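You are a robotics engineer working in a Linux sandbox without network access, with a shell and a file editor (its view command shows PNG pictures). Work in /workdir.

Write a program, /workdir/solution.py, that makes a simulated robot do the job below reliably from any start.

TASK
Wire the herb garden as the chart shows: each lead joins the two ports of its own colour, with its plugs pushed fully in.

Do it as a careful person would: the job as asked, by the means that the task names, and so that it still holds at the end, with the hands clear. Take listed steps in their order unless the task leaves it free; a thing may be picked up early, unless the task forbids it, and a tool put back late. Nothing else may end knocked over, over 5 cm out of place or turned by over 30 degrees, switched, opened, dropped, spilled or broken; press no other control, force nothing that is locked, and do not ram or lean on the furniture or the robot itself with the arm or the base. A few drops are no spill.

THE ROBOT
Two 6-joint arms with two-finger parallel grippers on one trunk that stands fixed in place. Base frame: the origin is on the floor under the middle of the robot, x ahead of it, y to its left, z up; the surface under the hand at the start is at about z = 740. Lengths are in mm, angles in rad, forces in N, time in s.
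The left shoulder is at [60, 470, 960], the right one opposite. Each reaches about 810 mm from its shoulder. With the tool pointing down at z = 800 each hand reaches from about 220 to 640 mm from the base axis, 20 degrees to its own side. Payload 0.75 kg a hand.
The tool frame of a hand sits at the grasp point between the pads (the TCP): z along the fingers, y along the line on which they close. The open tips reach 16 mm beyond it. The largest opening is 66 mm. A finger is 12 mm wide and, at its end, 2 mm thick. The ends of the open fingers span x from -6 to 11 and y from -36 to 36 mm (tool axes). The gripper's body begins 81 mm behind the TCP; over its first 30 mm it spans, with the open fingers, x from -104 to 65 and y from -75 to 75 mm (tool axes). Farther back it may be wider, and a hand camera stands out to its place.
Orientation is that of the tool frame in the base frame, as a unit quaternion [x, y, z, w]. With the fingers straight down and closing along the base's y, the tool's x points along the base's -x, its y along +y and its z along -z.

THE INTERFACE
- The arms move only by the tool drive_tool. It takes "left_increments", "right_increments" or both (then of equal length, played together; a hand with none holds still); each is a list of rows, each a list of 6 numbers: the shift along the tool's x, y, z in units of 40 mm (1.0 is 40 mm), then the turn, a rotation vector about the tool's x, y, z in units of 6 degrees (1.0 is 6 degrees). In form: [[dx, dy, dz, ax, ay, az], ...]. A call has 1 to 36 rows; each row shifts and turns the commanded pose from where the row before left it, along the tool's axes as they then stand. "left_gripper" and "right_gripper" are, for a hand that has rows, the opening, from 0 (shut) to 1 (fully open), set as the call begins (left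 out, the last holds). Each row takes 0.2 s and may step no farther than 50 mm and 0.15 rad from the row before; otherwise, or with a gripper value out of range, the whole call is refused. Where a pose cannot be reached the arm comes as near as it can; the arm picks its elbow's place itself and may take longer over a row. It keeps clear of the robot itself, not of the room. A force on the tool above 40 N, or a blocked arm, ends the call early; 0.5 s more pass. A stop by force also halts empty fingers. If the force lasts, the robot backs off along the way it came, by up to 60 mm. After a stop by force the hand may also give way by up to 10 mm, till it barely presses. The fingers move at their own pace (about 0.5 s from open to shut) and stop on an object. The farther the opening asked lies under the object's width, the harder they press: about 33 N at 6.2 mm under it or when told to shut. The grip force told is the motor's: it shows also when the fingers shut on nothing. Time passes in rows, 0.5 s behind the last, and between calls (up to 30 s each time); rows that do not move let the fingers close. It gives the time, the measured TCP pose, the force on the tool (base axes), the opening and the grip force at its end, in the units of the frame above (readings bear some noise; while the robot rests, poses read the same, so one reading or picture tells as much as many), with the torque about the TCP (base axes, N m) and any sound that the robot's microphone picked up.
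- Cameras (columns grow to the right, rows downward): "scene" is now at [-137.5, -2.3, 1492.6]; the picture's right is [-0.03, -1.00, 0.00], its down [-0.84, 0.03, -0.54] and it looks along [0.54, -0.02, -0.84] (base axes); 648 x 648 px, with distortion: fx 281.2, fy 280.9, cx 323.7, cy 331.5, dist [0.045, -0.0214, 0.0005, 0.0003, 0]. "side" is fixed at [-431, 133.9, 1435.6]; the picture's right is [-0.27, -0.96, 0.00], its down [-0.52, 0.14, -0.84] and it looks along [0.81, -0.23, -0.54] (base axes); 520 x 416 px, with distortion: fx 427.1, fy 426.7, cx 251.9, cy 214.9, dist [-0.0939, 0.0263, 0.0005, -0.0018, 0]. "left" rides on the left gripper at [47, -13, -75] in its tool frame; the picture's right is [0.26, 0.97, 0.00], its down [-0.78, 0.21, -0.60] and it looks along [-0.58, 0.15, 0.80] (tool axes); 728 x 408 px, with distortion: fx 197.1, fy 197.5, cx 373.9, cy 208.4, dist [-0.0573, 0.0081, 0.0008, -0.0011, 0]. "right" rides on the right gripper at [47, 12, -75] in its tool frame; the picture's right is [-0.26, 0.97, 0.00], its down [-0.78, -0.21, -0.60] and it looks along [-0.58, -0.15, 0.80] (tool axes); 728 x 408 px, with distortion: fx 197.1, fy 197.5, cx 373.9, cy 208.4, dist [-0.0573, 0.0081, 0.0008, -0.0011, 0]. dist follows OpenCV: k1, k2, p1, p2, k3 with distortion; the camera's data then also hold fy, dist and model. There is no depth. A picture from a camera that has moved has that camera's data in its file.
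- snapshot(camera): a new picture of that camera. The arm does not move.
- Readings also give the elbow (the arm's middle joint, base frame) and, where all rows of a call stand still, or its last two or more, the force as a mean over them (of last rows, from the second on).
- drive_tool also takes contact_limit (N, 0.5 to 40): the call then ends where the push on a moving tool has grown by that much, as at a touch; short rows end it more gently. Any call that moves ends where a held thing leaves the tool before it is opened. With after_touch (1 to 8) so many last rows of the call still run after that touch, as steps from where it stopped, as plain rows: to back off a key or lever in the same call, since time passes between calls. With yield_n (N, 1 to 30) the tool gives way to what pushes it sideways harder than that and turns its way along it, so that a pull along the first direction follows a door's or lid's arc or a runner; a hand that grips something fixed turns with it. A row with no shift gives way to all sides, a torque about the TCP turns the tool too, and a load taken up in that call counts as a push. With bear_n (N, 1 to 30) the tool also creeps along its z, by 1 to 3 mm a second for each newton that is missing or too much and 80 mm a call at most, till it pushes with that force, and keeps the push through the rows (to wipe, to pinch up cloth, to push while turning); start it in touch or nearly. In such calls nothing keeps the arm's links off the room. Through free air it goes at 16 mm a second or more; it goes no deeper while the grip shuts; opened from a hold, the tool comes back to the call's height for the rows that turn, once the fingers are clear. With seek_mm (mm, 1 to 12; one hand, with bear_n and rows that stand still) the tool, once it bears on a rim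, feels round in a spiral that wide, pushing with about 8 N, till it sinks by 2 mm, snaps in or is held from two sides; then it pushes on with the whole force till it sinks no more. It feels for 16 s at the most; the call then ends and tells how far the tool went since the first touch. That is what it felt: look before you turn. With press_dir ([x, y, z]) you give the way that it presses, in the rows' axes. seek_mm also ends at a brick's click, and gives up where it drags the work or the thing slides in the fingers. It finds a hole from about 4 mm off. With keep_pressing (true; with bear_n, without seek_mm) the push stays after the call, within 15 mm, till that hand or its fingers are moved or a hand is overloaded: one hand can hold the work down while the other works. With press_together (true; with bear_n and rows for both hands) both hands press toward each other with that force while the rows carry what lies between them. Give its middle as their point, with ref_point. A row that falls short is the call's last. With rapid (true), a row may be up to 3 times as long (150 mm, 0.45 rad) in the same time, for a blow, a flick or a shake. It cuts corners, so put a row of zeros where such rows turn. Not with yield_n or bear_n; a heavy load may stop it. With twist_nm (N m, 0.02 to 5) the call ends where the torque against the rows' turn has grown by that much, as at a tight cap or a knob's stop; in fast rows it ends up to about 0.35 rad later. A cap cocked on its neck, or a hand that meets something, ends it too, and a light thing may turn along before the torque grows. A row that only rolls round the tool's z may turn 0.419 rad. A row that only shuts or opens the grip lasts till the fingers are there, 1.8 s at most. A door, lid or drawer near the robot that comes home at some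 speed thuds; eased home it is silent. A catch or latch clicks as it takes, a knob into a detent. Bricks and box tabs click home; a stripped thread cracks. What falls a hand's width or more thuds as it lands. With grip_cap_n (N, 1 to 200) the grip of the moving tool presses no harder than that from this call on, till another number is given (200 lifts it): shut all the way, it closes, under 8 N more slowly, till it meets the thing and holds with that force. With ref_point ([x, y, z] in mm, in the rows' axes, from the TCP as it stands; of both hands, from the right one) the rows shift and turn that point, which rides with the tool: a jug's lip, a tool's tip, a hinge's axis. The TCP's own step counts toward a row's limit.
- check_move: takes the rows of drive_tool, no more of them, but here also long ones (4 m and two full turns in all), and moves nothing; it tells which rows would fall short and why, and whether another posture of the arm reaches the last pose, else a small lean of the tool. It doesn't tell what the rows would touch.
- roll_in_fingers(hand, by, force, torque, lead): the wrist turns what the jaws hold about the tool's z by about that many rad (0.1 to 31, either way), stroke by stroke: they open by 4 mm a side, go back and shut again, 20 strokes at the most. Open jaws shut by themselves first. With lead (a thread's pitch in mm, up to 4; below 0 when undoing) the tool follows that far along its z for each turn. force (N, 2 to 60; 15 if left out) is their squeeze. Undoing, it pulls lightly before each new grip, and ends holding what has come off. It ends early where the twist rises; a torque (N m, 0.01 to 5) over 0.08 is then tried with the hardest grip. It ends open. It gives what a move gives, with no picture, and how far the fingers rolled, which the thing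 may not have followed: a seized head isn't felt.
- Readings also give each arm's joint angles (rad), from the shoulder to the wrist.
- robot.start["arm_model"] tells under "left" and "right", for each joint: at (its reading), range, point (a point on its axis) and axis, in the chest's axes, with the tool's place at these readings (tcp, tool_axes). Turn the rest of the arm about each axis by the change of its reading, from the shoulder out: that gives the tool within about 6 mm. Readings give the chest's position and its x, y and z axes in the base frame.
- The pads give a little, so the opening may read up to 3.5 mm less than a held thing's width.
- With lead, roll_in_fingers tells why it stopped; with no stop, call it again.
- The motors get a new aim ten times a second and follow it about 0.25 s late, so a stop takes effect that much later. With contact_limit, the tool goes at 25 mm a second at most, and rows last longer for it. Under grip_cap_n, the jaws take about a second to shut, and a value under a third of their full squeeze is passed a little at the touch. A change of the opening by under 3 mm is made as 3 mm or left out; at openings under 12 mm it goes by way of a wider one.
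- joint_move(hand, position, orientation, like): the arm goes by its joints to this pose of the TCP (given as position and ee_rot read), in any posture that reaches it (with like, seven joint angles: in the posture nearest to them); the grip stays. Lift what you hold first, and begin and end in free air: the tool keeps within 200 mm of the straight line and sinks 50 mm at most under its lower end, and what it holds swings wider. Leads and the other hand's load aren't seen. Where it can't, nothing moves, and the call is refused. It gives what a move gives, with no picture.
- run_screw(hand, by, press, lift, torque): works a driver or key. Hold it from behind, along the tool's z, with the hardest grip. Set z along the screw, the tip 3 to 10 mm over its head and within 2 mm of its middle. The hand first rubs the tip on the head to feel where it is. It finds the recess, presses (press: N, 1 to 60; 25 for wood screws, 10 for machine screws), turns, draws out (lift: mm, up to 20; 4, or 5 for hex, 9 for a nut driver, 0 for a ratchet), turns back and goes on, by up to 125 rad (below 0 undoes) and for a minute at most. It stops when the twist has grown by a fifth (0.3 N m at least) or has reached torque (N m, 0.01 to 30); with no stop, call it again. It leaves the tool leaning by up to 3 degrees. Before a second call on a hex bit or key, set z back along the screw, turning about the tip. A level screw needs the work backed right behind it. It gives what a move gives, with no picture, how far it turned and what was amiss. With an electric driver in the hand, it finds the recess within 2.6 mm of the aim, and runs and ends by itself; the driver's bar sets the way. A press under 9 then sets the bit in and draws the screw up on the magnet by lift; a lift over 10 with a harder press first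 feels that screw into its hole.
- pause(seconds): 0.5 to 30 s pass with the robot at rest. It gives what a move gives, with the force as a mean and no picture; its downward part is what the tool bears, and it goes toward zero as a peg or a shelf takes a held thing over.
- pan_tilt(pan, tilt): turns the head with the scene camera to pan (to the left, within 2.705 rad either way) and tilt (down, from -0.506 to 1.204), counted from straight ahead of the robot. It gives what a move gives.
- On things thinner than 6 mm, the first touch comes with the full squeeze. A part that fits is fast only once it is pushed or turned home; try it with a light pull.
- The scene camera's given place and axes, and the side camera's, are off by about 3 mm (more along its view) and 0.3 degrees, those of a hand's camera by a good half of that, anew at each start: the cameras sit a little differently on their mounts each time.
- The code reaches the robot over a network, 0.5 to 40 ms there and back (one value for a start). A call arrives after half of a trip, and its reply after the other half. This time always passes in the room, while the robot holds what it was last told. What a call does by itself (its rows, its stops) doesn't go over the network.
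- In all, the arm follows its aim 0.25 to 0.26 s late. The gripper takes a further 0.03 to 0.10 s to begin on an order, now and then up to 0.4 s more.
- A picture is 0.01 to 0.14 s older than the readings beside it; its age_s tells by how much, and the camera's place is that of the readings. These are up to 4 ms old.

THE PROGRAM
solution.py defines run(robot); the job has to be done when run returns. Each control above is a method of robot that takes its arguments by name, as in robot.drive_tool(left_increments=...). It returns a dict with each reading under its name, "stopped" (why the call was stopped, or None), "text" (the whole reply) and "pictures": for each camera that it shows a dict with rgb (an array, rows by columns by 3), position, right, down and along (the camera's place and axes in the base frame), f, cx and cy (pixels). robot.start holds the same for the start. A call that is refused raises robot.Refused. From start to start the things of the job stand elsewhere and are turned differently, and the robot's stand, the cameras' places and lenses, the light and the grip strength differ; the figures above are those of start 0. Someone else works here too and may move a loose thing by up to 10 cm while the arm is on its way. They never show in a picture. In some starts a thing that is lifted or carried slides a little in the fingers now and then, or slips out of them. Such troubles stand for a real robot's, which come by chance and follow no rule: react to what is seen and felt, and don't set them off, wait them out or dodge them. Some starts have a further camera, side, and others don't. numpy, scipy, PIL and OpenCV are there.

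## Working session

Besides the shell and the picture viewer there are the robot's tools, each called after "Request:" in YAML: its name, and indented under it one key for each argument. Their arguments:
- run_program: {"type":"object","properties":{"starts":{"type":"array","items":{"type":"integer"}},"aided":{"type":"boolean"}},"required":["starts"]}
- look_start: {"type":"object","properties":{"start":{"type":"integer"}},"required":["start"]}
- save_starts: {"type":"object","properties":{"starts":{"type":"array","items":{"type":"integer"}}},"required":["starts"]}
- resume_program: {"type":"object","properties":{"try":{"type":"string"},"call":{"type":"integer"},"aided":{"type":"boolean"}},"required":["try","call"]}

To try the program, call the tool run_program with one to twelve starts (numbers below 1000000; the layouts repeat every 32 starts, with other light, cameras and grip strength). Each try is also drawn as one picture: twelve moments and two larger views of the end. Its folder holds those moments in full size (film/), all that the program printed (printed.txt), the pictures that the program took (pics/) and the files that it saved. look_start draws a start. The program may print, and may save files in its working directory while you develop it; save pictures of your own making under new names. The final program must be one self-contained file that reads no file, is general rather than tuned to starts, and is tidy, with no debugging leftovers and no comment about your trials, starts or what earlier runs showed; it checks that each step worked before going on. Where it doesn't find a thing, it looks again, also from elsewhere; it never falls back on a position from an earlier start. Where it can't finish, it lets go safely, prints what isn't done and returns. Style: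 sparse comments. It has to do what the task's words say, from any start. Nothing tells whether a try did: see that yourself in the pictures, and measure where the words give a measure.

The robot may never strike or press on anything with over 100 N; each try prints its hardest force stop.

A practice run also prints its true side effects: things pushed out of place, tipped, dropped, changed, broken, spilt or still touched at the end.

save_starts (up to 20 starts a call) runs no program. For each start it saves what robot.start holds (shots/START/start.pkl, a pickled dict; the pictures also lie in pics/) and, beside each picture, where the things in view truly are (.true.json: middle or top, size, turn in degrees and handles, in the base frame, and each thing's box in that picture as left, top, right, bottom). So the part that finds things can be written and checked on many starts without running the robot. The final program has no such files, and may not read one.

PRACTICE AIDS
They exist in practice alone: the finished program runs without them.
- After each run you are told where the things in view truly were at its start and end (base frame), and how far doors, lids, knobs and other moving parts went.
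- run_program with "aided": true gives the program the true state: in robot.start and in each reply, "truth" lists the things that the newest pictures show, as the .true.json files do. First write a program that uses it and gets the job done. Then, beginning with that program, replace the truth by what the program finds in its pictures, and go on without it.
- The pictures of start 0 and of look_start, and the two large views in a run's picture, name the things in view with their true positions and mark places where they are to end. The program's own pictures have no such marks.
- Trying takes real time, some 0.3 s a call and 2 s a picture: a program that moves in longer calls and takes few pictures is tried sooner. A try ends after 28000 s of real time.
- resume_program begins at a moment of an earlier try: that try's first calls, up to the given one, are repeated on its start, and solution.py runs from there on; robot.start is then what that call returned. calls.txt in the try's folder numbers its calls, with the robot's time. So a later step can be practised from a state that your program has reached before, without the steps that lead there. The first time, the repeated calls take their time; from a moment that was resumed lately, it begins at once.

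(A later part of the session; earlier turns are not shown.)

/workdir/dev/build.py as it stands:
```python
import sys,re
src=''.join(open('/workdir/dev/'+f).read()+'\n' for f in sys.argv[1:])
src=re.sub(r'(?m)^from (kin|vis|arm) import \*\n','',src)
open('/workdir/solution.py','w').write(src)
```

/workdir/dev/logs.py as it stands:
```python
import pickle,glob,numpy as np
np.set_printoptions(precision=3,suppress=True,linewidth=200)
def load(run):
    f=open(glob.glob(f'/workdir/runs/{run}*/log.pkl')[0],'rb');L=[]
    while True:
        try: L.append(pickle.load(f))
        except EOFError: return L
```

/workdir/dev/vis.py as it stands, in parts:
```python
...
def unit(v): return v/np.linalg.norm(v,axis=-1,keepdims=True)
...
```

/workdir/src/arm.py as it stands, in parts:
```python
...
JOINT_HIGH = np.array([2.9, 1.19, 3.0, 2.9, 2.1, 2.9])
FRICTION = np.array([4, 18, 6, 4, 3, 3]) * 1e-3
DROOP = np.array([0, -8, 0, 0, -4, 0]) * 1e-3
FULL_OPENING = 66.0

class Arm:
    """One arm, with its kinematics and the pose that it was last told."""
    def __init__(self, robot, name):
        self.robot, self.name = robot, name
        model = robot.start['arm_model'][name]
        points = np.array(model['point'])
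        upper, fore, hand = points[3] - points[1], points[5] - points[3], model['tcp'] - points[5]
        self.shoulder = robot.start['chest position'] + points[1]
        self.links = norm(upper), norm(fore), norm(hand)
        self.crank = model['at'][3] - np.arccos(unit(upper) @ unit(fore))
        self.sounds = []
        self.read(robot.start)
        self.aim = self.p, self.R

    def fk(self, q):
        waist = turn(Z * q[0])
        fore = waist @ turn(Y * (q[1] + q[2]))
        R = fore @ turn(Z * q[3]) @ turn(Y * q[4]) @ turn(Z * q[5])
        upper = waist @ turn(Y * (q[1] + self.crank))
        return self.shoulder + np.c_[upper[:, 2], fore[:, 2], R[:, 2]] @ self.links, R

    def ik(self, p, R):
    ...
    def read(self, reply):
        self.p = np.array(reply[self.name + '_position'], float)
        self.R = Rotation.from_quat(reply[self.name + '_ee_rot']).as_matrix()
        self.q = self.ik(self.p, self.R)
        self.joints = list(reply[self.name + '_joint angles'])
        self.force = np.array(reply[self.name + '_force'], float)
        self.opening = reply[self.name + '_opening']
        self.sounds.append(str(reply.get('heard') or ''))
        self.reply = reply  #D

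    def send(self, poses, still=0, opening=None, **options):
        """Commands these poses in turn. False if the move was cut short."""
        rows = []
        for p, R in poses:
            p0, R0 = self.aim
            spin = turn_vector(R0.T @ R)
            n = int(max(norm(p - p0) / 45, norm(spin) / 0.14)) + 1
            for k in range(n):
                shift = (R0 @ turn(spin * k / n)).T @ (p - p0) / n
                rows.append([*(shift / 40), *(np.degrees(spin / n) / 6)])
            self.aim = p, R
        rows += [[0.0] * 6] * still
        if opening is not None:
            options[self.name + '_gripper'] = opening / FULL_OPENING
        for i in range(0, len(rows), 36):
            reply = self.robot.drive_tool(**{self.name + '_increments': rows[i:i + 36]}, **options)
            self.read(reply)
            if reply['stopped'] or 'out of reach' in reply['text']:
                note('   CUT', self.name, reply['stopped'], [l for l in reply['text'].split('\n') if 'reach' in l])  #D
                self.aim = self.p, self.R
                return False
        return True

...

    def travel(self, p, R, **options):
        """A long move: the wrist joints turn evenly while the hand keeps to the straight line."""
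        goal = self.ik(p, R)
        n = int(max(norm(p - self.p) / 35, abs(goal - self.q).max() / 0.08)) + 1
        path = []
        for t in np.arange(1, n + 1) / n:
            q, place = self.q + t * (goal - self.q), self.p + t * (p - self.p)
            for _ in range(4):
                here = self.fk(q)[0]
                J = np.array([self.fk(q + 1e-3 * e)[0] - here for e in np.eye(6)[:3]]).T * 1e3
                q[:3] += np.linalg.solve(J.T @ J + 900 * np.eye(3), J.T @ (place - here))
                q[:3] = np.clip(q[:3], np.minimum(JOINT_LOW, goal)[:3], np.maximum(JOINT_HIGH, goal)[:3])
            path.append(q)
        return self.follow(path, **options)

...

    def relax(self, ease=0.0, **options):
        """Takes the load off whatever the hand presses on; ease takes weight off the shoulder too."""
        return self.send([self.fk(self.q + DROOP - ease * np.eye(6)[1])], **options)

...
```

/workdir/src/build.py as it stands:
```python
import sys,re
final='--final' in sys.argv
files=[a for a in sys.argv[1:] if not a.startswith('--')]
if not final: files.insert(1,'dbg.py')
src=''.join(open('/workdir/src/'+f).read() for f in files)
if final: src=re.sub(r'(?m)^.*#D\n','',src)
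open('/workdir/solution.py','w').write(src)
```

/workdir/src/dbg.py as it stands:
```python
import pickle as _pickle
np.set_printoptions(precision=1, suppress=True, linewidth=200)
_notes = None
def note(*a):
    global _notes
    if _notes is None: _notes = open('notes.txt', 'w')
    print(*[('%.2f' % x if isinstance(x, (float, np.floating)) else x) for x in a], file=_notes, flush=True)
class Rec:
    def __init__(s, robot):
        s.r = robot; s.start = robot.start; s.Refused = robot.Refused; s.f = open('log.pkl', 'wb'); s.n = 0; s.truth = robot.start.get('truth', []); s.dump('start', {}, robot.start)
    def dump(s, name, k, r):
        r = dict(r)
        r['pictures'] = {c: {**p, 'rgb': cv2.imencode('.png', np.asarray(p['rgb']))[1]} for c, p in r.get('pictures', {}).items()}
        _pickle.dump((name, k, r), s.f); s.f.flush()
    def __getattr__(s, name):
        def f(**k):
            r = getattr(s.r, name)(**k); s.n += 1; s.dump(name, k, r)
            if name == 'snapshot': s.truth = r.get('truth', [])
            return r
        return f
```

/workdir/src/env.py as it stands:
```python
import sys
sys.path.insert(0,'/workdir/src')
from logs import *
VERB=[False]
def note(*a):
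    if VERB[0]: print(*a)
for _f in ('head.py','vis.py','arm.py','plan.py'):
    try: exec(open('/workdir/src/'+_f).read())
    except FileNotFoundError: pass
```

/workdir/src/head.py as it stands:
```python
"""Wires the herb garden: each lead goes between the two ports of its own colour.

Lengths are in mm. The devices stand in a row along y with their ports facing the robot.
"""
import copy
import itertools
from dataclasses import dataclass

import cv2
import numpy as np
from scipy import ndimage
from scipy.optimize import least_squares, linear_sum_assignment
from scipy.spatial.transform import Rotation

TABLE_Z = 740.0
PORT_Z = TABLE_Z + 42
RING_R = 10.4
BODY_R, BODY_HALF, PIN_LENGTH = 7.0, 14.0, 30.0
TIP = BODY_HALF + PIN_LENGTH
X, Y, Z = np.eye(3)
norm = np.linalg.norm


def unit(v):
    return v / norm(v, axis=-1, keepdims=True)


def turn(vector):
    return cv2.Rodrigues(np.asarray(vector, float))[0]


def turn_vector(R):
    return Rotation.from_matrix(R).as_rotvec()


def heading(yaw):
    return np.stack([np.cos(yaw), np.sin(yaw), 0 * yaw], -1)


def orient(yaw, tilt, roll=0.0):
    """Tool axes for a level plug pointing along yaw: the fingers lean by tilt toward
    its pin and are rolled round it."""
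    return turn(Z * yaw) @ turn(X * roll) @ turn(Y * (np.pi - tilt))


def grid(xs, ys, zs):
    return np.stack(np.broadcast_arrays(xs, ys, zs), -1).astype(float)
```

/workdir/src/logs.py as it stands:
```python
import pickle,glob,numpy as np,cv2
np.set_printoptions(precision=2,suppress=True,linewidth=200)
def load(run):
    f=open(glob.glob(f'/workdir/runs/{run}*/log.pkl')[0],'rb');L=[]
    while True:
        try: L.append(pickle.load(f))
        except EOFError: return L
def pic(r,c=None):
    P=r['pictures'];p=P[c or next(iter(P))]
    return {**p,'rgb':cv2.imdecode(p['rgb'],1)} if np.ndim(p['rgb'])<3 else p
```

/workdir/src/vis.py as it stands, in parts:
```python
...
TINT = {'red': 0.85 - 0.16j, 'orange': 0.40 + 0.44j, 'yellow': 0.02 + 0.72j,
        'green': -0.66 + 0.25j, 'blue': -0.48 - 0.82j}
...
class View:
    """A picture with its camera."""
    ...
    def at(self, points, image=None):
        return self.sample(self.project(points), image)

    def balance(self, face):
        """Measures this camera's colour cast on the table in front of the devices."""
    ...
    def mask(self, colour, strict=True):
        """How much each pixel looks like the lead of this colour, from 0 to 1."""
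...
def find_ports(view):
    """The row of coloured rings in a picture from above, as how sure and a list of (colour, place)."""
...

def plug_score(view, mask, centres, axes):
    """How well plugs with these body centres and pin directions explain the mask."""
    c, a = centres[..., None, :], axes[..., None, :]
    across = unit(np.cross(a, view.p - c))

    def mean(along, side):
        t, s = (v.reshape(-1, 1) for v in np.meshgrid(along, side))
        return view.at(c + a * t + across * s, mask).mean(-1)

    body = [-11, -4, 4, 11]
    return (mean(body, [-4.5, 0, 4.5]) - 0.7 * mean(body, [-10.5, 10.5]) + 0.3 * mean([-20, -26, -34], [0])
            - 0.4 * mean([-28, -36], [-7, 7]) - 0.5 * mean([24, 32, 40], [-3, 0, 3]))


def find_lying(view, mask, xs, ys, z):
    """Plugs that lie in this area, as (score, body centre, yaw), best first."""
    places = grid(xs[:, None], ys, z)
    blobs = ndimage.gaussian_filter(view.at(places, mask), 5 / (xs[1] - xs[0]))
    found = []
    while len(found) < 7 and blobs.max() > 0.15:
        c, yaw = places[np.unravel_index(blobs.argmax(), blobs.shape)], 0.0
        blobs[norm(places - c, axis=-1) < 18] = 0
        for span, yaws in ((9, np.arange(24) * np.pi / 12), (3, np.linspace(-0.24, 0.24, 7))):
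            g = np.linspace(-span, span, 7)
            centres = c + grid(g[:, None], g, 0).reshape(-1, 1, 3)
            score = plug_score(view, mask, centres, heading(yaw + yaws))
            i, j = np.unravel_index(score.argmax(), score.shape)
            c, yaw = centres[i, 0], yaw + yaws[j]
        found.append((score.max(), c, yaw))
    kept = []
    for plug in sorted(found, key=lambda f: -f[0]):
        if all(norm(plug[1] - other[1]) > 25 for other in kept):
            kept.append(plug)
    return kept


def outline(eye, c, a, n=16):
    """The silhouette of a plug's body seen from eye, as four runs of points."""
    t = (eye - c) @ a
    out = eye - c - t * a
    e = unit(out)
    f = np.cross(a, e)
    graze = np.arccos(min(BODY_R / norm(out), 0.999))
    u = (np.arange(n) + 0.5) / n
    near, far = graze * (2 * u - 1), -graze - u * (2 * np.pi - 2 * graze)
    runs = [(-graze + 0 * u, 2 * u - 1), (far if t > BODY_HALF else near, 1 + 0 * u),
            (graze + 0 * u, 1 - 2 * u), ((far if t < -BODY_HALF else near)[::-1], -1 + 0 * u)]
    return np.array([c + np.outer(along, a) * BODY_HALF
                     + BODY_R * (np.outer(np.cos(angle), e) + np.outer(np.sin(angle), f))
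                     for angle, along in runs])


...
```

View /workdir/dev/v.png

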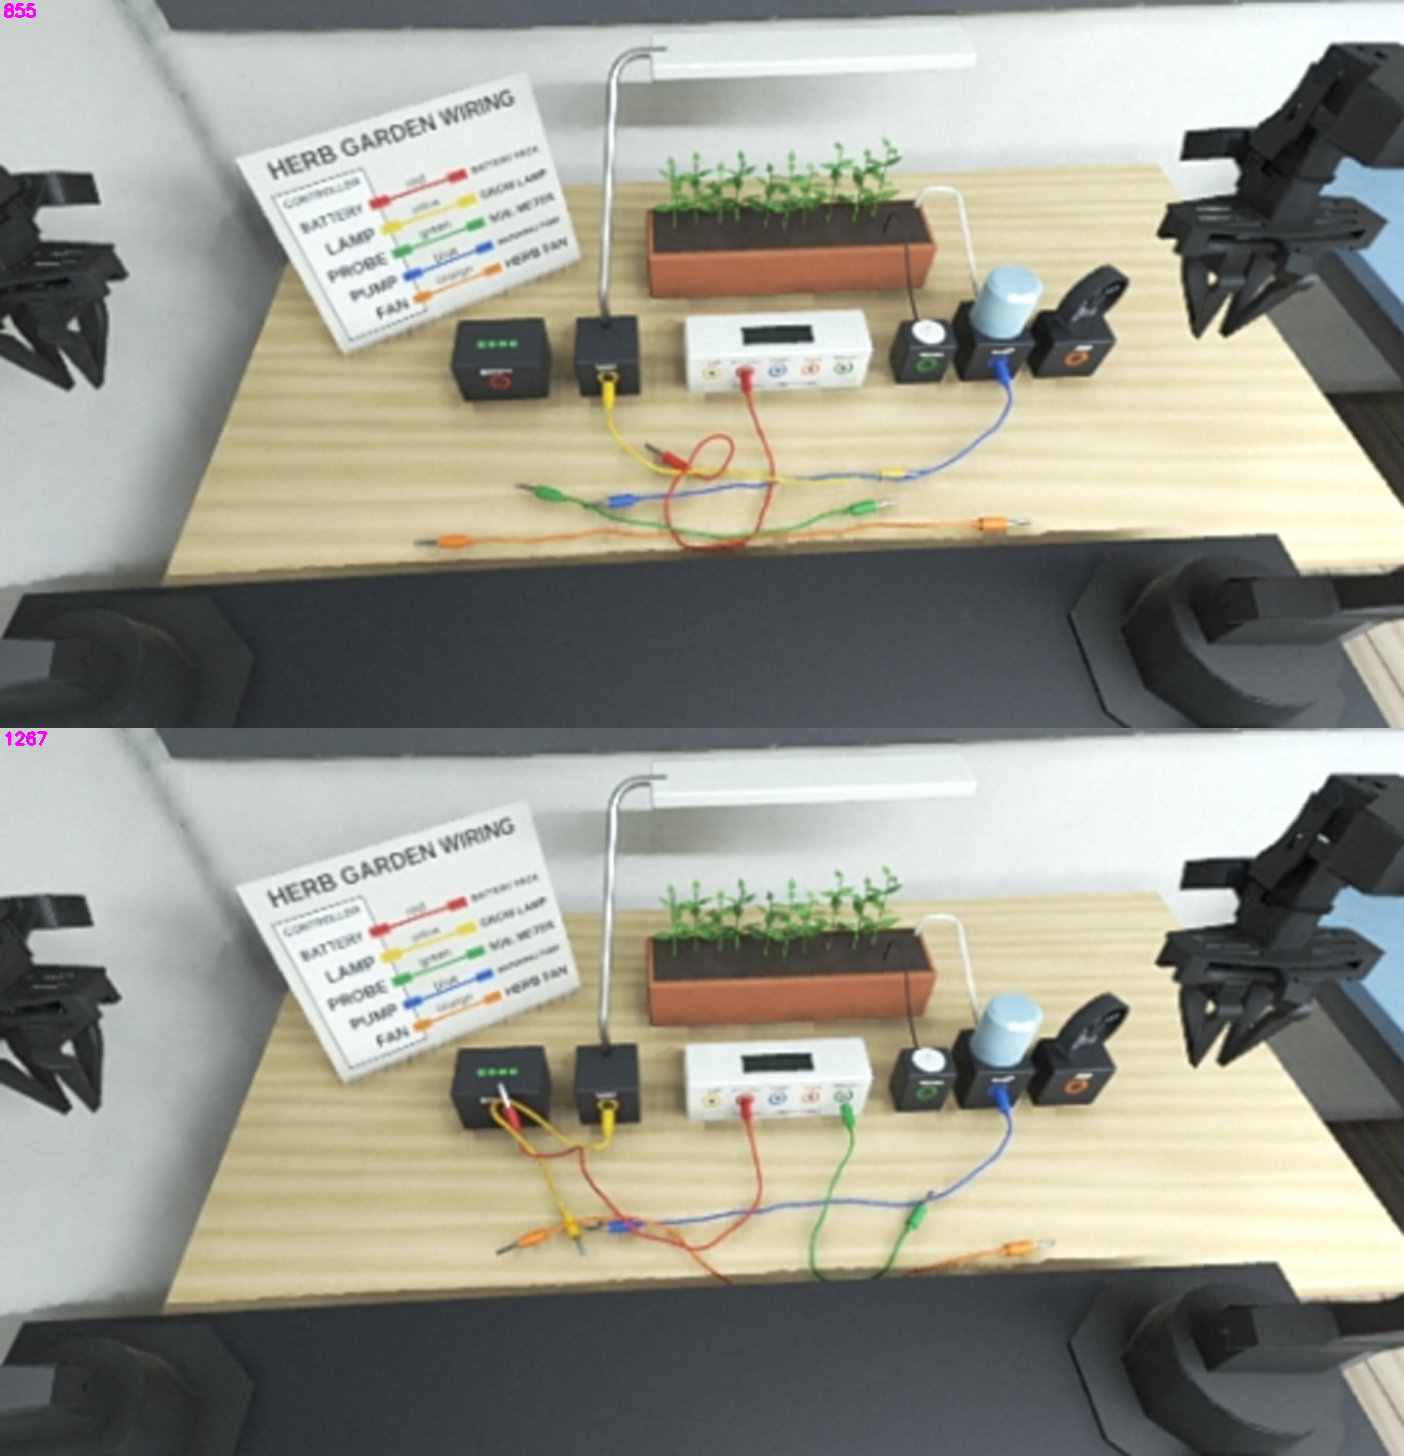

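```bash
cd /workdir/src; cat > x2.py <<'E'
def run(robot):
    import pickle
    A=Arm(robot,'right');out=[]
    def rows(poses):
        p0,R0=A.p,A.R;rs=[]
        for p,R in poses:
            rs.append([*(R0.T@(p-p0)/40),*(np.degrees(turn_vector(R0.T@R))/6)]);p0,R0=p,R
        return rs
    first=True
    cases=[(y,z,yaw,tilt,roll) for y,z in((-150,762),) for yaw in(0,45,90,135,-45,-90,-135) for tilt in(0,15,30) for roll in (0,)]
    cases+=[(-150,762,yaw,tilt,roll) for yaw in(90,-90,-60) for tilt in(15,30) for roll in (-25,-12,12,25)]
    cases+=[(-150,z,yaw,30,0) for z in(780,800,830,860,890) for yaw in(0,-90)]
    cases+=[(y,762,yaw,30,0) for y in(-300,-400,-470,-550,0) for yaw in(0,-90,90)]
    for y,z,yaw,tilt,roll in cases:
        R=orient(*np.radians([yaw,tilt,roll]))
        poses=[(np.array([400,y,900.]),orient(np.radians(yaw/2),0.2)),(np.array([380,y,z*1.]),R)]+[(np.array([x,y,z*1.]),R) for x in np.arange(340,150,-10.)]
        try: r=robot.check_move(right_increments=rows(poses))
        except robot.Refused as e: print(e);continue
        if first: print({k:v for k,v in r.items() if k!='pictures'});first=False
        out.append(((y,z,yaw,tilt,roll),r['text']))
    pickle.dump(out,open('probe.pkl','wb'))
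E
python3 build.py head.py arm.py x2.py
```

```text
(no output)
```

Request:
run_program:
  starts: [0]

```text
start 0: the program ran to its end; ended at 1 s after 70 calls; force stops 0; side effects: none; picture: runs/014_start0/film.png
truly, at the start (base frame, mm): red lead middle [387.0, -70.0, 743.0]; red plug middle [376.0, 230.0, 747.0], turned 1.0 degrees; red plug middle [385.0, -369.0, 747.0], turned 175.0 degrees; yellow lead middle [341.0, -231.0, 745.0]; yellow plug middle [426.0, -44.0, 747.0], turned 142.0 degrees; yellow plug middle [332.0, -440.0, 747.0], turned 7.0 degrees; green lead middle [332.0, -101.0, 745.0]; green plug middle [339.0, 96.0, 747.0], turned 10.0 degrees; green plug middle [311.0, -297.0, 747.0], turned -178.0 degrees; blue lead middle [329.0, -175.0, 743.0]; blue plug middle [286.0, 108.0, 747.0], turned 8.0 degrees; blue plug middle [377.0, -458.0, 747.0], turned -172.0 degrees; orange lead middle [250.0, -66.0, 743.0]; orange plug middle [253.0, 250.0, 747.0], turned 0.0 degrees; orange plug middle [245.0, -382.0, 747.0], turned 179.0 degrees
truly, at the end (base frame, mm): red lead middle [387.0, -70.0, 743.0]; red plug middle [376.0, 230.0, 747.0], turned 1.0 degrees; red plug middle [385.0, -369.0, 747.0], turned 175.0 degrees; yellow lead middle [341.0, -231.0, 745.0]; yellow plug middle [426.0, -44.0, 747.0], turned 142.0 degrees; yellow plug middle [332.0, -440.0, 747.0], turned 7.0 degrees; green lead middle [332.0, -101.0, 745.0]; green plug middle [339.0, 96.0, 747.0], turned 10.0 degrees; green plug middle [311.0, -297.0, 747.0], turned -178.0 degrees; blue lead middle [329.0, -175.0, 743.0]; blue plug middle [286.0, 108.0, 747.0], turned 8.0 degrees; blue plug middle [377.0, -458.0, 747.0], turned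 -172.0 degrees; orange lead middle [250.0, -66.0, 743.0]; orange plug middle [253.0, 250.0, 747.0], turned 0.0 degrees; orange plug middle [245.0, -382.0, 747.0], turned 179.0 degrees
{'stopped': None, 'text': "right hand would fall short: row 15, 16, 17, 18, 19, 20, 21 (row 15: the arm would meet the robot's body; short by 9.0 mm and 0.0 rad; no clear posture reaches the last pose from here)", 'right hand would fall short': "row 15, 16, 17, 18, 19, 20, 21 (row 15: the arm would meet the robot's body; short by 9.0 mm and 0.0 rad; no clear posture reaches the last pose from here)"}
```

```bash
cd /workdir/src; cat > a10.py <<'E'
import pickle,re,glob
for c,t in pickle.load(open(glob.glob('/workdir/runs/014*/probe.pkl')[0],'rb')):
    m=re.search(r'row (\d+): ([^;]*); short by ([\d.]+)',t)
    if m:
        row=int(m[1]);x=340-10*(row-3)
        print(c,'x=%.0f'%(x+float(m[3])) if row>2 else 'row%d'%row,m[2][-22:], end=' | ')
    else: print(c,t[:40],end=' | ')
    print()
E
python3 a10.py | paste - - 
```

```text
(-150, 762, 0, 0, 0) x=229  meet the robot's body | 	(-150, 762, 0, 15, 0) x=259  meet the robot's body | 
(-150, 762, 0, 30, 0) x=272  meet the robot's body | 	(-150, 762, 45, 0, 0) x=236  meet the robot's body | 
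(-150, 762, 45, 15, 0) x=251  meet the robot's body | 	(-150, 762, 45, 30, 0) x=377 pose from this posture | 
(-150, 762, 90, 0, 0) x=235  meet the robot's body | 	(-150, 762, 90, 15, 0) x=248  meet the robot's body | 
(-150, 762, 90, 30, 0) x=250  meet the robot's body | 	(-150, 762, 135, 0, 0) x=236  meet the robot's body | 
(-150, 762, 135, 15, 0) x=225  meet the robot's body | 	(-150, 762, 135, 30, 0) x=215  meet the robot's body | 
(-150, 762, -45, 0, 0) x=236  meet the robot's body | 	(-150, 762, -45, 15, 0) x=251  meet the robot's body | 
(-150, 762, -45, 30, 0) x=268  meet the robot's body | 	(-150, 762, -90, 0, 0) x=235  meet the robot's body | 
(-150, 762, -90, 15, 0) x=250  meet the robot's body | 	(-150, 762, -90, 30, 0) x=250  meet the robot's body | 
(-150, 762, -135, 0, 0) row2 (1 is at the shoulder) | 	(-150, 762, -135, 15, 0) row2 (1 is at the shoulder) | 
(-150, 762, -135, 30, 0) row2 (1 is at the shoulder) | 	(-150, 762, 90, 15, -25) x=285  meet the robot's body | 
(-150, 762, 90, 15, -12) x=266  meet the robot's body | 	(-150, 762, 90, 15, 12) x=225  meet the robot's body | 
(-150, 762, 90, 15, 25) x=215  meet the robot's body | 	(-150, 762, 90, 30, -25) row2 pose from this posture | 
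(-150, 762, 90, 30, -12) x=266  meet the robot's body | 	(-150, 762, 90, 30, 12) x=234  meet the robot's body | 
(-150, 762, 90, 30, 25) x=218  meet the robot's body | 	(-150, 762, -90, 15, -25) x=215  meet the robot's body | 
(-150, 762, -90, 15, -12) x=224  meet the robot's body | 	(-150, 762, -90, 15, 12) x=266  meet the robot's body | 
(-150, 762, -90, 15, 25) row2 (1 is at the shoulder) | 	(-150, 762, -90, 30, -25) x=218  meet the robot's body | 
(-150, 762, -90, 30, -12) x=234  meet the robot's body | 	(-150, 762, -90, 30, 12) x=266  meet the robot's body | 
(-150, 762, -90, 30, 25) x=381 (1 is at the shoulder) | 	(-150, 762, -60, 15, -25) x=225  meet the robot's body | 
(-150, 762, -60, 15, -12) x=238  meet the robot's body | 	(-150, 762, -60, 15, 12) x=273  meet the robot's body | 
(-150, 762, -60, 15, 25) x=301 (1 is at the shoulder) | 	(-150, 762, -60, 30, -25) x=234  meet the robot's body | 
(-150, 762, -60, 30, -12) x=251  meet the robot's body | 	(-150, 762, -60, 30, 12) x=282  meet the robot's body | 
(-150, 762, -60, 30, 25) x=311 (1 is at the shoulder) | 	(-150, 780, 0, 30, 0) x=272  meet the robot's body | 
(-150, 780, -90, 30, 0) x=235  meet the robot's body | 	(-150, 800, 0, 30, 0) x=249  meet the robot's body | 
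(-150, 800, -90, 30, 0) x=234  meet the robot's body | 	(-150, 830, 0, 30, 0) x=192  meet the robot's body | 
(-150, 830, -90, 30, 0) x=220  meet the robot's body | 	(-150, 860, 0, 30, 0) every row is in reach | 
(-150, 860, -90, 30, 0) row2 uld meet the other arm | 	(-150, 890, 0, 30, 0) every row is in reach | 
(-150, 890, -90, 30, 0) row2 uld meet the other arm | 	(-300, 762, 0, 30, 0) x=272  meet the robot's body | 
(-300, 762, -90, 30, 0) x=250  meet the robot's body | 	(-300, 762, 90, 30, 0) x=250  meet the robot's body | 
(-400, 762, 0, 30, 0) row2 pose from this posture | 	(-400, 762, -90, 30, 0) x=250  meet the robot's body | 
(-400, 762, 90, 30, 0) x=250  meet the robot's body | 	(-470, 762, 0, 30, 0) x=271  meet the robot's body | 
(-470, 762, -90, 30, 0) x=250  meet the robot's body | 	(-470, 762, 90, 30, 0) x=250  meet the robot's body | 
(-550, 762, 0, 30, 0) row2 pose from this posture | 	(-550, 762, -90, 30, 0) x=250  meet the robot's body | 
(-550, 762, 90, 30, 0) x=250  meet the robot's body | 	(0, 762, 0, 30, 0) row1 uld meet the other arm | 
(0, 762, -90, 30, 0) row1 uld meet the other arm | 	(0, 762, 90, 30, 0) row1 uld meet the other arm | 
```

```bash
cd /workdir/src; cat > a11.py <<'E'
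from env import *
import pickle,re,glob
D=[]
for c,t in pickle.load(open(glob.glob('/workdir/runs/014*/probe.pkl')[0],'rb')):
    m=re.search(r'row (\d+): ([^;]*); short by ([\d.]+)',t)
    if m and 'body' in m[2] and int(m[1])>2: D.append((c,340-10*(int(m[1])-3)+float(m[3])))
    elif 'every row' in t: D.append((c,150))
def hull(v):
    pts=[(x, side * (66 / 2 + 2 + 33 * min(k, 1)), 16 - 51 * k) for k in np.arange(0, 1.6, 0.125) for side in (-1, 1) for x in (-1 - 9 * k, 11 + 4 * k)]
    for box in (((-v[0], v[0]), (-75, 75), np.linspace(-81, -v[1],9)), ((30, v[2]), (-v[3], v[3]), np.linspace(-v[4], -v[5],9)),((-104,), (-25, 25), np.linspace(-88, -140,9)), ((-v[6], v[6]), (-v[6], v[6]), np.linspace(-110,-220,16))):
        pts += itertools.product(*box)
    return np.array(pts)
def pred(v):
    H=hull(v[2:]);out=[]
    for (y,z,yaw,tilt,roll),x in D:
        P=H@orient(*np.radians([yaw,tilt,roll])).T
        out.append(max(150,(v[0]-P[:,0]-6*np.maximum(P[:,2]+z-v[1],0)).max()))
    return np.array(out)
x=np.array([d[1] for d in D])
best=None
for Z0 in (845,860,875,890):
    v0=np.array([160,Z0,20,111,65,30,62,100,35.])
    r=least_squares(lambda v:np.r_[pred(v)-x,(v-v0)/15],v0,loss='soft_l1',f_scale=3,diff_step=0.01)
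    print(r.cost,r.x)
    if best is None or r.cost<best.cost: best=r
for d,p in zip(D,pred(best.x)):
    if abs(p-d[1])>4: print(d,round(p))
E
python3 a11.py
```

```text
353.4996014648813 [172.17 843.1   11.27 106.12  54.87  34.71  62.81 104.75  35.  ]
244.74997722296715 [172.83 836.24  15.39 102.62  56.54  32.67  70.1  100.91  35.  ]
296.0408929802353 [173.02 834.06 -13.54 119.24  57.19  33.5   71.71  99.4   35.  ]
734.7844369831089 [170.75 864.38  13.51 107.43  57.7   33.58  51.13  92.41  36.46]
((-150, 762, 0, 15, 0), 259.0) 251
((-150, 762, 90, 0, 0), 235.0) 241
((-150, 762, 135, 0, 0), 236.0) 231
((-150, 762, -90, 0, 0), 235.0) 241
((-150, 762, 90, 15, 12), 225.0) 233
((-150, 762, 90, 15, 25), 215.0) 222
((-150, 762, 90, 30, 25), 218.0) 225
((-150, 762, -90, 15, -25), 215.0) 222
((-150, 762, -90, 15, -12), 224.0) 233
((-150, 762, -90, 30, -25), 218.0) 225
((-150, 762, -60, 30, -12), 251.0) 245
((-150, 780, -90, 30, 0), 235.0) 241
((-150, 800, 0, 30, 0), 249.0) 259
((-150, 800, -90, 30, 0), 234.0) 241
((-150, 830, -90, 30, 0), 220.0) 224
```

```bash
cd /workdir/src; cp -r ../src ../dev/src_013; python3 - <<'E'
import re
s=open('arm.py').read()
s=s.replace('''FRICTION = np.array([4, 18, 6, 4, 3, 3]) * 1e-3
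DROOP = np.array([0, -8, 0, 0, -4, 0]) * 1e-3
''','''COMPLIANCE = np.array([5.2, 3.6, 3.0, 10, 5, 10]) * 1e-6  # rad per N mm
''')
s=s.replace('''        self.sounds = []
''','''        self.sense, self.learnt = np.zeros(6), np.zeros((2, 6))
        self.snapped = False
''')
s=s.replace("""        self.sounds.append(str(reply.get('heard') or ''))
""","""        self.snapped |= 'snap' in str(reply.get('heard'))
""")
a=s.index('    def send(');b=s.index('    def travel(')
s=s[:a]+'''    def jacobian(self, q, point):
        """How a point, given in tool axes, moves with each joint."""
        places = [p + R @ point for p, R in map(self.fk, q + 1e-4 * np.eye(7, 6))]
        return (np.array(places[:6]) - places[6]).T / 1e-4

    def lead(self, q):
        """How far each joint's aim must lie from q to make up for its sag and friction."""
        fore = np.sin(q[1] + q[2])
        hand = self.fk(q)[1][:, 2] @ heading(q[0])
        weight = 0.6 * np.sin(q[1] + self.crank) + 0.4 * fore + 0.15 * hand
        sag = np.array([0, -3 - 29.5 * weight, -0.5 - 6.3 * fore, 0, 1 - 4 * hand, 0])
        friction = np.array([3.5, 12 + 11.5 * weight, 7.5, 4, 4.5, 3])
        back, forth = self.learnt
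        return (sag + self.sense * friction) / 1e3 + (forth + back + self.sense * (forth - back)) / 2

    def send(self, poses, still=0, opening=None):
        """Commands these poses in turn. False if the move was cut short."""
        rows = []
        for p, R in poses:
            p0, R0 = self.aim
            spin = turn_vector(R0.T @ R)
            n = int(max(norm(p - p0) / 48, norm(spin) / 0.145)) + 1
            for k in range(n):
                shift = (R0 @ turn(spin * k / n)).T @ (p - p0) / n
                rows.append([*(shift / 40), *(np.degrees(spin / n) / 6)])
            self.aim = p, R
        rows += [[0.0] * 6] * still
        options = {} if opening is None else {self.name + '_gripper': opening / FULL_OPENING}
        for i in range(0, len(rows), 36):
            reply = self.robot.drive_tool(**{self.name + '_increments': rows[i:i + 36]}, **options)
            self.read(reply)
            if reply['stopped'] or 'out of reach' in reply['text']:
                note('   CUT', self.name, reply['stopped'], [l for l in reply['text'].split('\\n') if 'reach' in l])  #D
                self.resync()
                return False
        return True

    def follow(self, path, load=0.0, learn=False, **options):
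        """Follows joint positions. With learn, what the big joints fall short by corrects later leads."""
        before, run, poses = self.q, np.zeros(6), []
        for q in path:
            sense = np.where(abs(q - before) > 3e-4, np.sign(q - before), self.sense)
            run = run * (sense == self.sense) + abs(q - before)
            before, self.sense = q, sense
            poses.append(self.fk(q + self.lead(q) + load))
        if not self.send(poses, **options):
            return False
        if learn:
            for joint in np.flatnonzero(run[:3] > 0.012):
                short = np.clip(path[-1][joint] - self.q[joint], -0.012, 0.012)
                self.learnt[int(self.sense[joint] > 0), joint] += 0.3 * short
            note('        track', self.p - self.fk(path[-1])[0], self.learnt[:, :3].ravel() * 1e3, self.force)  #D
        return True

    def line(self, p, R, step=20.0, learn=True, **options):
        spin = turn_vector(R @ self.R.T)
        n = int(max(norm(p - self.p) / step, norm(spin) / 0.1)) + 1
        return self.follow([self.ik(self.p + t * (p - self.p), turn(spin * t) @ self.R)
                            for t in np.arange(1, n + 1) / n], learn=learn, **options)

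'''+s[b:]
s=s.replace('''                here = self.fk(q)[0]
                J = np.array([self.fk(q + 1e-3 * e)[0] - here for e in np.eye(6)[:3]]).T * 1e3
                q[:3] += np.linalg.solve(J.T @ J + 900 * np.eye(3), J.T @ (place - here))
''','''                J = self.jacobian(q, np.zeros(3))[:, :3]
                q[:3] += np.linalg.solve(J.T @ J + 900 * np.eye(3), J.T @ (place - self.fk(q)[0]))
''').replace("/ 35, abs(goal - self.q).max() / 0.08)","/ 38, abs(goal - self.q).max() / 0.09)")
a=s.index('    def relax(')
s=s[:a]+'''    def extension(self, p, R):
        return norm(p - self.links[2] * R[:, 2] - self.shoulder)

    def reaches(self, p, R):
        p0, R0 = self.aim
        row = [*(R0.T @ (p - p0) / 40), *(np.degrees(turn_vector(R0.T @ R)) / 6)]
        return 'short' not in self.robot.check_move(**{self.name + '_increments': [row]})['text']

    def at_ease(self, lift=0.0):
        self.sense = np.array([0, -lift, 0, 0, 0, 0])
        return self.fk(self.q + self.lead(self.q))

    def relax(self, lift=0.0):
        """Takes the load off whatever the hand presses on; lift takes the shoulder's friction off it too."""
        self.send([self.at_ease(lift)])

    def resync(self):
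        """Gives the arm a known aim again, where it stands."""
        p, R = self.aim = self.at_ease()
        try:
            self.read(self.robot.joint_move(hand=self.name, position=p.tolist(), like=self.joints,
                                            orientation=Rotation.from_matrix(R).as_quat().tolist()))
        except self.robot.Refused as refusal:
            note('   REFUSED', refusal)  #D
            self.aim = self.p, self.R

    def grip(self, opening):
        self.send([], still=2, opening=opening)

    def touch_down(self, p, R, up, depth):
        """Goes to p and on against up, till the hand rests on something."""
        lag = None
        for drop in np.arange(0, depth + 1, 3.0):
            if not self.line(p - up * drop, R, 3, learn=False):
                break
            short = (self.p - p) @ up + drop
            note('        down', drop, short, self.force)  #D
            lag = np.clip(short, -1, 1) if lag is None else lag
            if short - lag > 2.8 or self.force @ up > 15:
                break
        self.relax(0.5)

    def push(self, pivot, R, force, advance, sway=0.0):
        """Goes on along x from where the hand is, bearing force on the pivot and swaying round it."""
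        point = self.R.T @ (pivot - self.p)
        leans = [(0, 0, 1), (0, 1, 0), (0, 0, -1), (0, -1, 0)] * 2 if sway else []
        leans = np.array(leans + [(0, 0, 0)] * (1 + int(advance / 3)))
        path = []
        for k, lean in enumerate(leans, 1):
            axes = turn(sway * lean) @ R
            path.append(self.ik(pivot + X * advance * k / len(leans) - axes @ point, axes))
        return self.follow(path, COMPLIANCE * force * self.jacobian(self.q, point)[0])
'''
open('arm.py','w').write(s)
E
cat > a12.py <<'E'
from env import *
L=load('013')
v=View(pic(L[498][2]));v.balance(448);m=v.mask('blue');c=np.array([373.5,-451.3,741.7])
for yaw in (279,99):
    g=np.linspace(-6,6,13);C=c+grid(g[:,None],g,0).reshape(-1,1,3)
    s=plug_score(v,m,C,heading(np.radians(yaw+np.arange(-10,11,5.))));print(yaw,s.max())
print(v.wood)
im=np.hstack([v.rgb[...,::-1],np.dstack([m*255]*3)])[::-1,::-1]
cv2.imwrite('/workdir/dev/v.png',im)
E
python3 a12.py
```

```text
279 1.1480842
99 0.9228091
(0.013936043+0.082847595j)[ WARN:0@0.793] global loadsave.cpp:1063 imwrite_ Unsupported depth image for selected encoder is fallbacked to CV_8U.
```

View /workdir/dev/v.png

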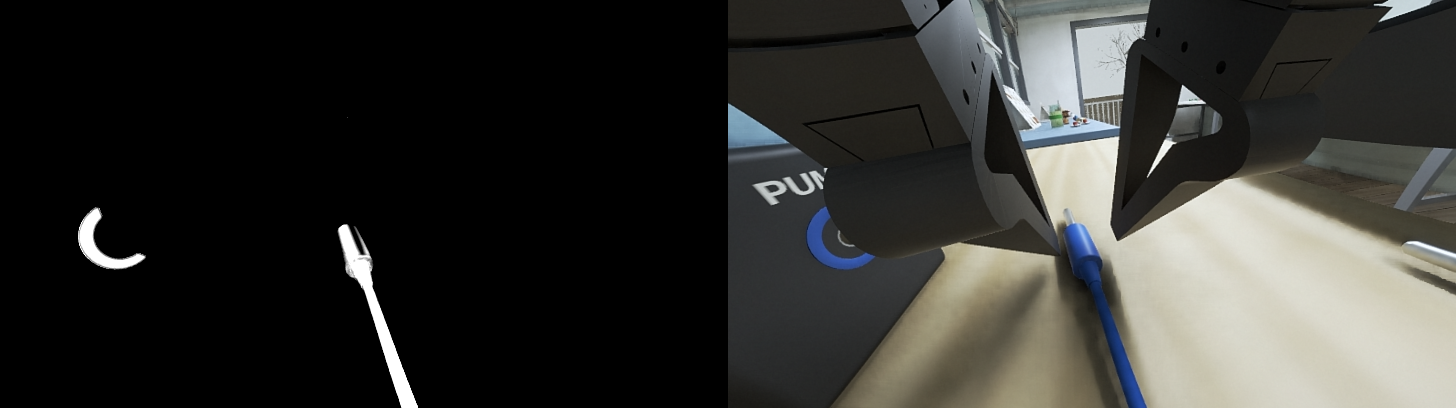

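```bash
cd /workdir/src; cat t1.py t2.py t3.py; ls ../shots/0 ../shots/0/pics; python3 -c "
import json,glob
print(json.load(open(glob.glob('/workdir/shots/0/pics/*scene*.true.json')[0])))" | cut -c1-700
```

```text
from env import *
import json,time
VERB[0]=True
REL=dict(orange=(0,342),blue=(101,384),green=(192,300),red=(426,738),yellow=(468,601))
for s in range(32):
    st=pickle.load(open(f'../shots/{s}/start.pkl','rb'));v=View(st['pictures']['scene']);v.balance(500);t=time.time()
    P=find_ports(v)
    if P is None: print(s,None);continue
    d=np.array([sorted(p[1] for n,p in P if n==c) for c in REL])-np.array(list(REL.values()));m=np.median(d)
    print(s,P[0][1][0],m,(d-m).ravel().round(),'%.1f'%(time.time()-t))
from env import *
FACE={0:450,1:558,3:558,4:510,9:558,10:462,11:508,15:558,17:508,22:558,28:458,29:554}
rows=[]
for s,f in FACE.items():
    st=pickle.load(open(f'../shots/{s}/start.pkl','rb'));v=View(st['pictures']['scene'])
    im=v.at(grid(f,np.arange(440,-600,-0.6),np.arange(812,748,-0.9)[:,None]))[...,::-1].astype(np.uint8).copy();cv2.putText(im,str(s),(0,20),0,0.6,(255,0,255),2);rows.append(im)
cv2.imwrite('../dev/v.png',np.vstack(rows))
from env import *
import json,time
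class R: pass
for s in range(32):
    st=pickle.load(open(f'../shots/{s}/start.pkl','rb'));v=View(st['pictures']['scene']);v.balance(500);r=R();r.start=st
    try: found=pickle.load(open(f'/tmp/ports{s}.pkl','rb'))
    except: found=find_ports(v)[1];pickle.dump(found,open(f'/tmp/ports{s}.pkl','wb'))
    ports=[Port(*f) for f in found];arms=[Arm(r,'left'),Arm(r,'right')];P=Planner(arms,ports);t=time.time();o=[]
    for c in TINT:
        F=sorted(find_lying(v,v.mask(c),np.arange(P.face-285,P.face-7,2.),np.arange(-740,600,2.),747)[:2],key=lambda f:f[1][1])
        for f,port in zip(F,sorted([p for p in ports if p.colour==c],key=lambda p:p.place[1])):
            pl=Plug(c,f[1],f[2]);w=P.direct(pl,[port])
            if w: o.append('%s:%s%.0f/%.0f/%.0f'%(c[0],w[1].arm.name[0].upper(),*np.degrees([w[1].tilt,abs(w[1].roll),abs(w[3])])))
            else:
                g=P.any_grasp(pl);sp=g and P.free_spot(v,pl,g,[port]);ok=sp and P.direct(sp,[port])
                o.append('%s:[%s]'%(c[0],g and '%s%.0f/%.0f d%.0f %s'%(g.arm.name[0].upper(),*np.degrees([g.tilt,abs(g.roll)]),P.face-pl.centre[0],'' if ok else 'X')))
    print(s,' '.join(o),'%.0fs'%(time.time()-t))
../shots/0:
pics
start.pkl

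../shots/0/pics:
000_left.json
000_left.png
000_left.true.json
000_right.json
000_right.png
000_right.true.json
000_scene.json
000_scene.png
000_scene.true.json
000_side.json
000_side.png
000_side.true.json
{'time_s': 0.0, 'things': [{'name': 'red lead', 'centre': [387.0, -70.0, 743.0], 'corners': [[376.0, 198.0, 747.0], [376.0, 198.0, 747.0], [388.0, -337.0, 747.0], [388.0, -337.0, 747.0]], 'top_z': 748.0, 'box': [257, 315, 421, 327]}, {'name': 'red plug', 'centre': [376.0, 230.0, 747.0], 'size': [14.0, 14.0, 68.0], 'yaw': 1.0, 'tilt': 90, 'foot_top_z': [739.0, 755.0], 'box': [236, 323, 257, 329]}, {'name': 'red plug', 'centre': [385.0, -369.0, 747.0], 'size': [14.0, 14.0, 68.0], 'yaw': 175.0, 'tilt': 90, 'foot_top_z': [739.0, 755.0], 'box': [421, 316, 443, 321]}, {'name': 'yellow lead', 'centre': [341.0, -231.0, 745.0], 'corners': [[407.0, -70.0, 747.0], [329.0, -408.0, 747.0], [329.0, -408.0
```

```bash
cd /workdir/src; cat > t4.py <<'E'
from env import *
import json,time
flips=[];miss=[];marg=[];yerr=[];t0=time.time()
for s in range(32):
    st=pickle.load(open(f'../shots/{s}/start.pkl','rb'));v=View(st['pictures']['scene']);v.balance(500)
    try: found=pickle.load(open(f'/tmp/ports{s}.pkl','rb'))
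    except: found=find_ports(v)[1];pickle.dump(found,open(f'/tmp/ports{s}.pkl','wb'))
    face=found[0][1][0];v.balance(face)
    T=json.load(open(f'../shots/{s}/pics/000_scene.true.json'))['things']
    for c in TINT:
        F=find_lying(v,v.mask(c),np.arange(face-285,face-7,2.),np.arange(-740,600,2.),747)
        tr=[t for t in T if t['name']==c+' plug']
        for t in tr:
            yaw=np.radians(t['yaw']+90);body=np.array(t['centre'])-10*heading(yaw)
            m=[f for f in F[:2] if norm((f[1]-body)[:2])<22]
            if not m: miss.append((s,c,t['centre']));continue
            e=np.degrees(np.angle(np.exp(1j*(m[0][2]-yaw))))
            if abs(e)>90: flips.append((s,c,round(float(m[0][0]),2)))
            else: yerr.append(e)
        if len(F)>2: marg.append((round(float(F[1][0]-F[2][0]),2),s,c))
print('miss',miss);print('flips',flips);print(sorted(marg)[:8]);print(np.percentile(np.abs(yerr),[50,90,99]),time.time()-t0)
E
python3 t4.py; python3 - <<'E'
s=open('/workdir/src/vis.py').read()
a=s.index('def plug_score');b=s.index('def outline')
s=s[:a]+'''def plug_score(view, mask, centres, axes):
    """How well plugs with these body centres and pin directions explain the mask."""
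    c, a = centres[..., None, None, :], axes[..., None, None, :]
    across = unit(np.cross(a, view.p - c))

    def seen(along, side):
        return view.at(c + a * np.reshape(along, (-1, 1, 1)) + across * np.reshape(side, (-1, 1)), mask)

    body, both = [-11, -4, 4, 11], (-1, -2)
    return (seen(body, [-4.5, 0, 4.5]).mean(both) - 0.7 * seen(body, [-10.5, 10.5]).mean(both)
            + 0.3 * seen([-20, -26, -34], [0]).mean(both) - 0.4 * seen([-28, -36], [-7, 7]).mean(both)
            - 0.5 * seen([22, 28, 35], [-4, 0, 4]).max(-1).mean(-1))


def find_lying(view, mask, xs, ys, z, expected=0.0, trust=0.0):
    """Plugs that lie in this area, as (score, body centre, yaw), best first."""
    def best(c, span, yaws):
        g = np.linspace(-span, span, 7)
        centres = c + grid(g[:, None], g, 0).reshape(-1, 1, 3)
        score = plug_score(view, mask, centres, heading(yaws)) + trust * (np.cos(yaws - expected) - 1)
        i, j = np.unravel_index(score.argmax(), score.shape)
        return score[i, j], centres[i, 0], yaws[j]

    places = grid(xs[:, None], ys, z)
    blobs = ndimage.gaussian_filter(view.at(places, mask), 5 / (xs[1] - xs[0]))
    found, kept = [], []
    while len(found) < 14 and blobs.max() > 0.15:
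        c = places[np.unravel_index(blobs.argmax(), blobs.shape)]
        blobs[norm(places - c, axis=-1) < 18] = 0
        _, c, yaw = best(c, 9, np.arange(24) * np.pi / 12)
        found += [best(c, 4.5, yaw + flip + np.linspace(-0.24, 0.24, 7)) for flip in (0, np.pi)]
    for plug in sorted(found, key=lambda f: -f[0]):
        if all(norm(plug[1] - other[1]) > 25 for other in kept):
            kept.append(plug)
    return kept


'''+s[b:]
open('/workdir/src/vis.py','w').write(s)
E
python3 t4.py; python3 a12.py 2>/dev/null
```

```text
miss [(0, 'yellow', [426.0, -44.0, 747.0]), (0, 'yellow', [332.0, -440.0, 747.0]), (1, 'green', [398.0, -219.0, 747.0]), (3, 'blue', [508.0, 65.0, 747.0]), (3, 'blue', [422.0, -491.0, 747.0]), (4, 'green', [363.0, -190.0, 747.0]), (5, 'red', [372.0, -301.0, 747.0]), (5, 'green', [359.0, -136.0, 747.0]), (6, 'green', [351.0, -165.0, 747.0]), (7, 'yellow', [421.0, 20.0, 747.0]), (7, 'green', [403.0, 119.0, 747.0]), (8, 'green', [366.0, -203.0, 747.0]), (9, 'green', [317.0, -116.0, 747.0]), (10, 'green', [351.0, 58.0, 747.0]), (13, 'green', [470.0, -153.0, 747.0]), (14, 'red', [346.0, -304.0, 747.0]), (14, 'orange', [384.0, -206.0, 747.0]), (14, 'green', [459.0, -105.0, 747.0]), (15, 'green', [523.0, -240.0, 747.0]), (18, 'yellow', [289.0, 30.0, 747.0]), (18, 'green', [389.0, 249.0, 747.0]), (22, 'green', [399.0, -141.0, 747.0]), (23, 'yellow', [355.0, -309.0, 747.0]), (27, 'yellow', [341.0, 25.0, 747.0]), (27, 'green', [406.0, 154.0, 747.0]), (30, 'yellow', [474.0, -495.0, 747.0]), (31, 'green', [374.0, 281.0, 747.0])]
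flips [(1, 'orange', 0.81), (1, 'green', 0.77), (2, 'green', 1.01), (2, 'green', 1.01), (3, 'green', 0.87), (3, 'green', 0.81), (4, 'green', 0.9), (5, 'red', 1.06), (5, 'green', 0.98), (6, 'green', 0.96), (7, 'yellow', 1.1), (7, 'green', 0.92), (8, 'green', 0.83), (9, 'green', 0.99), (9, 'blue', 0.53), (10, 'orange', 0.88), (10, 'green', 0.83), (10, 'blue', 0.45), (11, 'green', 0.94), (11, 'green', 0.91), (12, 'green', 0.98), (12, 'green', 0.97), (13, 'green', 0.99), (14, 'red', 1.18), (14, 'orange', 1.27), (14, 'green', 1.17), (15, 'green', 1.0), (16, 'green', 0.98), (16, 'green', 1.04), (18, 'yellow', 1.03), (18, 'green', 0.88), (19, 'yellow', 0.95), (19, 'blue', 0.69), (20, 'orange', 1.09), (20, 'orange', 0.87), (20, 'green', 0.85), (20, 'green', 0.86), (21, 'green', 1.0), (21, 'green', 0.94), (22, 'green', 0.97), (23, 'yellow', 1.2), (24, 'green', 0.84), (24, 'green', 0.8), (25, 'red', 1.07), (25, 'green', 0.87), (25, 'green', 0.98), (27, 'yellow', 0.94), (27, 'green', 0.86), (28, 'green', 0.92), (28, 'green', 0.83), (28, 'blue', 0.58), (28, 'blue', 0.54), (29, 'yellow', 1.1), (29, 'yellow', 1.06), (29, 'green', 1.03), (29, 'green', 1.07), (30, 'yellow', 1.01), (30, 'green', 0.87), (30, 'green', 0.84), (31, 'green', 0.94)]
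[(0.17, 15, 'orange'), (0.21, 28, 'orange'), (0.32, 17, 'orange'), (0.41, 25, 'orange'), (0.44, 9, 'orange'), (0.44, 13, 'orange'), (0.45, 27, 'orange'), (0.46, 5, 'orange')]
[ 1.83  6.   18.81] 7.997649908065796
miss [(0, 'yellow', [426.0, -44.0, 747.0]), (0, 'yellow', [332.0, -440.0, 747.0]), (1, 'green', [398.0, -219.0, 747.0]), (3, 'blue', [508.0, 65.0, 747.0]), (3, 'blue', [422.0, -491.0, 747.0]), (4, 'green', [363.0, -190.0, 747.0]), (5, 'red', [372.0, -301.0, 747.0]), (5, 'green', [359.0, -136.0, 747.0]), (6, 'green', [351.0, -165.0, 747.0]), (7, 'yellow', [421.0, 20.0, 747.0]), (7, 'green', [403.0, 119.0, 747.0]), (8, 'green', [366.0, -203.0, 747.0]), (9, 'green', [317.0, -116.0, 747.0]), (10, 'green', [351.0, 58.0, 747.0]), (13, 'green', [470.0, -153.0, 747.0]), (14, 'orange', [384.0, -206.0, 747.0]), (14, 'green', [459.0, -105.0, 747.0]), (15, 'green', [523.0, -240.0, 747.0]), (16, 'green', [350.0, -128.0, 747.0]), (18, 'yellow', [289.0, 30.0, 747.0]), (18, 'green', [389.0, 249.0, 747.0]), (22, 'green', [399.0, -141.0, 747.0]), (23, 'yellow', [355.0, -309.0, 747.0]), (27, 'yellow', [341.0, 25.0, 747.0]), (27, 'green', [406.0, 154.0, 747.0]), (30, 'yellow', [474.0, -495.0, 747.0])]
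flips [(1, 'green', 0.76), (2, 'green', 1.01), (2, 'green', 1.01), (3, 'green', 0.87), (3, 'green', 0.81), (4, 'green', 0.9), (5, 'red', 1.05), (5, 'green', 0.97), (6, 'green', 0.96), (7, 'yellow', 1.1), (7, 'green', 0.91), (8, 'green', 0.82), (8, 'blue', 0.69), (9, 'green', 0.98), (10, 'orange', 0.86), (10, 'green', 0.83), (10, 'blue', 0.33), (11, 'green', 0.94), (11, 'green', 0.92), (12, 'green', 0.98), (12, 'green', 0.96), (13, 'green', 0.99), (14, 'red', 1.16), (14, 'red', 1.13), (14, 'orange', 1.26), (14, 'green', 1.15), (15, 'green', 0.99), (16, 'green', 0.98), (18, 'yellow', 1.02), (18, 'green', 0.87), (19, 'yellow', 0.95), (20, 'orange', 1.08), (20, 'orange', 0.86), (20, 'green', 0.85), (20, 'green', 0.86), (20, 'blue', 0.67), (21, 'green', 1.0), (21, 'green', 0.94), (22, 'green', 0.96), (23, 'yellow', 1.19), (24, 'green', 0.84), (24, 'green', 0.8), (25, 'red', 1.07), (25, 'green', 0.87), (25, 'green', 0.97), (27, 'yellow', 0.94), (27, 'green', 0.86), (27, 'blue', 0.63), (28, 'green', 0.91), (28, 'green', 0.83), (29, 'yellow', 1.11), (29, 'yellow', 1.05), (29, 'green', 1.02), (29, 'green', 1.05), (30, 'yellow', 0.98), (30, 'green', 0.86), (30, 'green', 0.83), (31, 'green', 0.91), (31, 'green', 0.94)]
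[(0.1, 15, 'orange'), (0.32, 17, 'orange'), (0.43, 25, 'orange'), (0.45, 9, 'orange'), (0.45, 27, 'orange'), (0.46, 19, 'orange'), (0.47, 22, 'yellow'), (0.48, 5, 'orange')]
[ 1.83  6.1  19.  ] 8.574368000030518
279 1.1480842
99 0.8963996
(0.013936043+0.082847595j)
```

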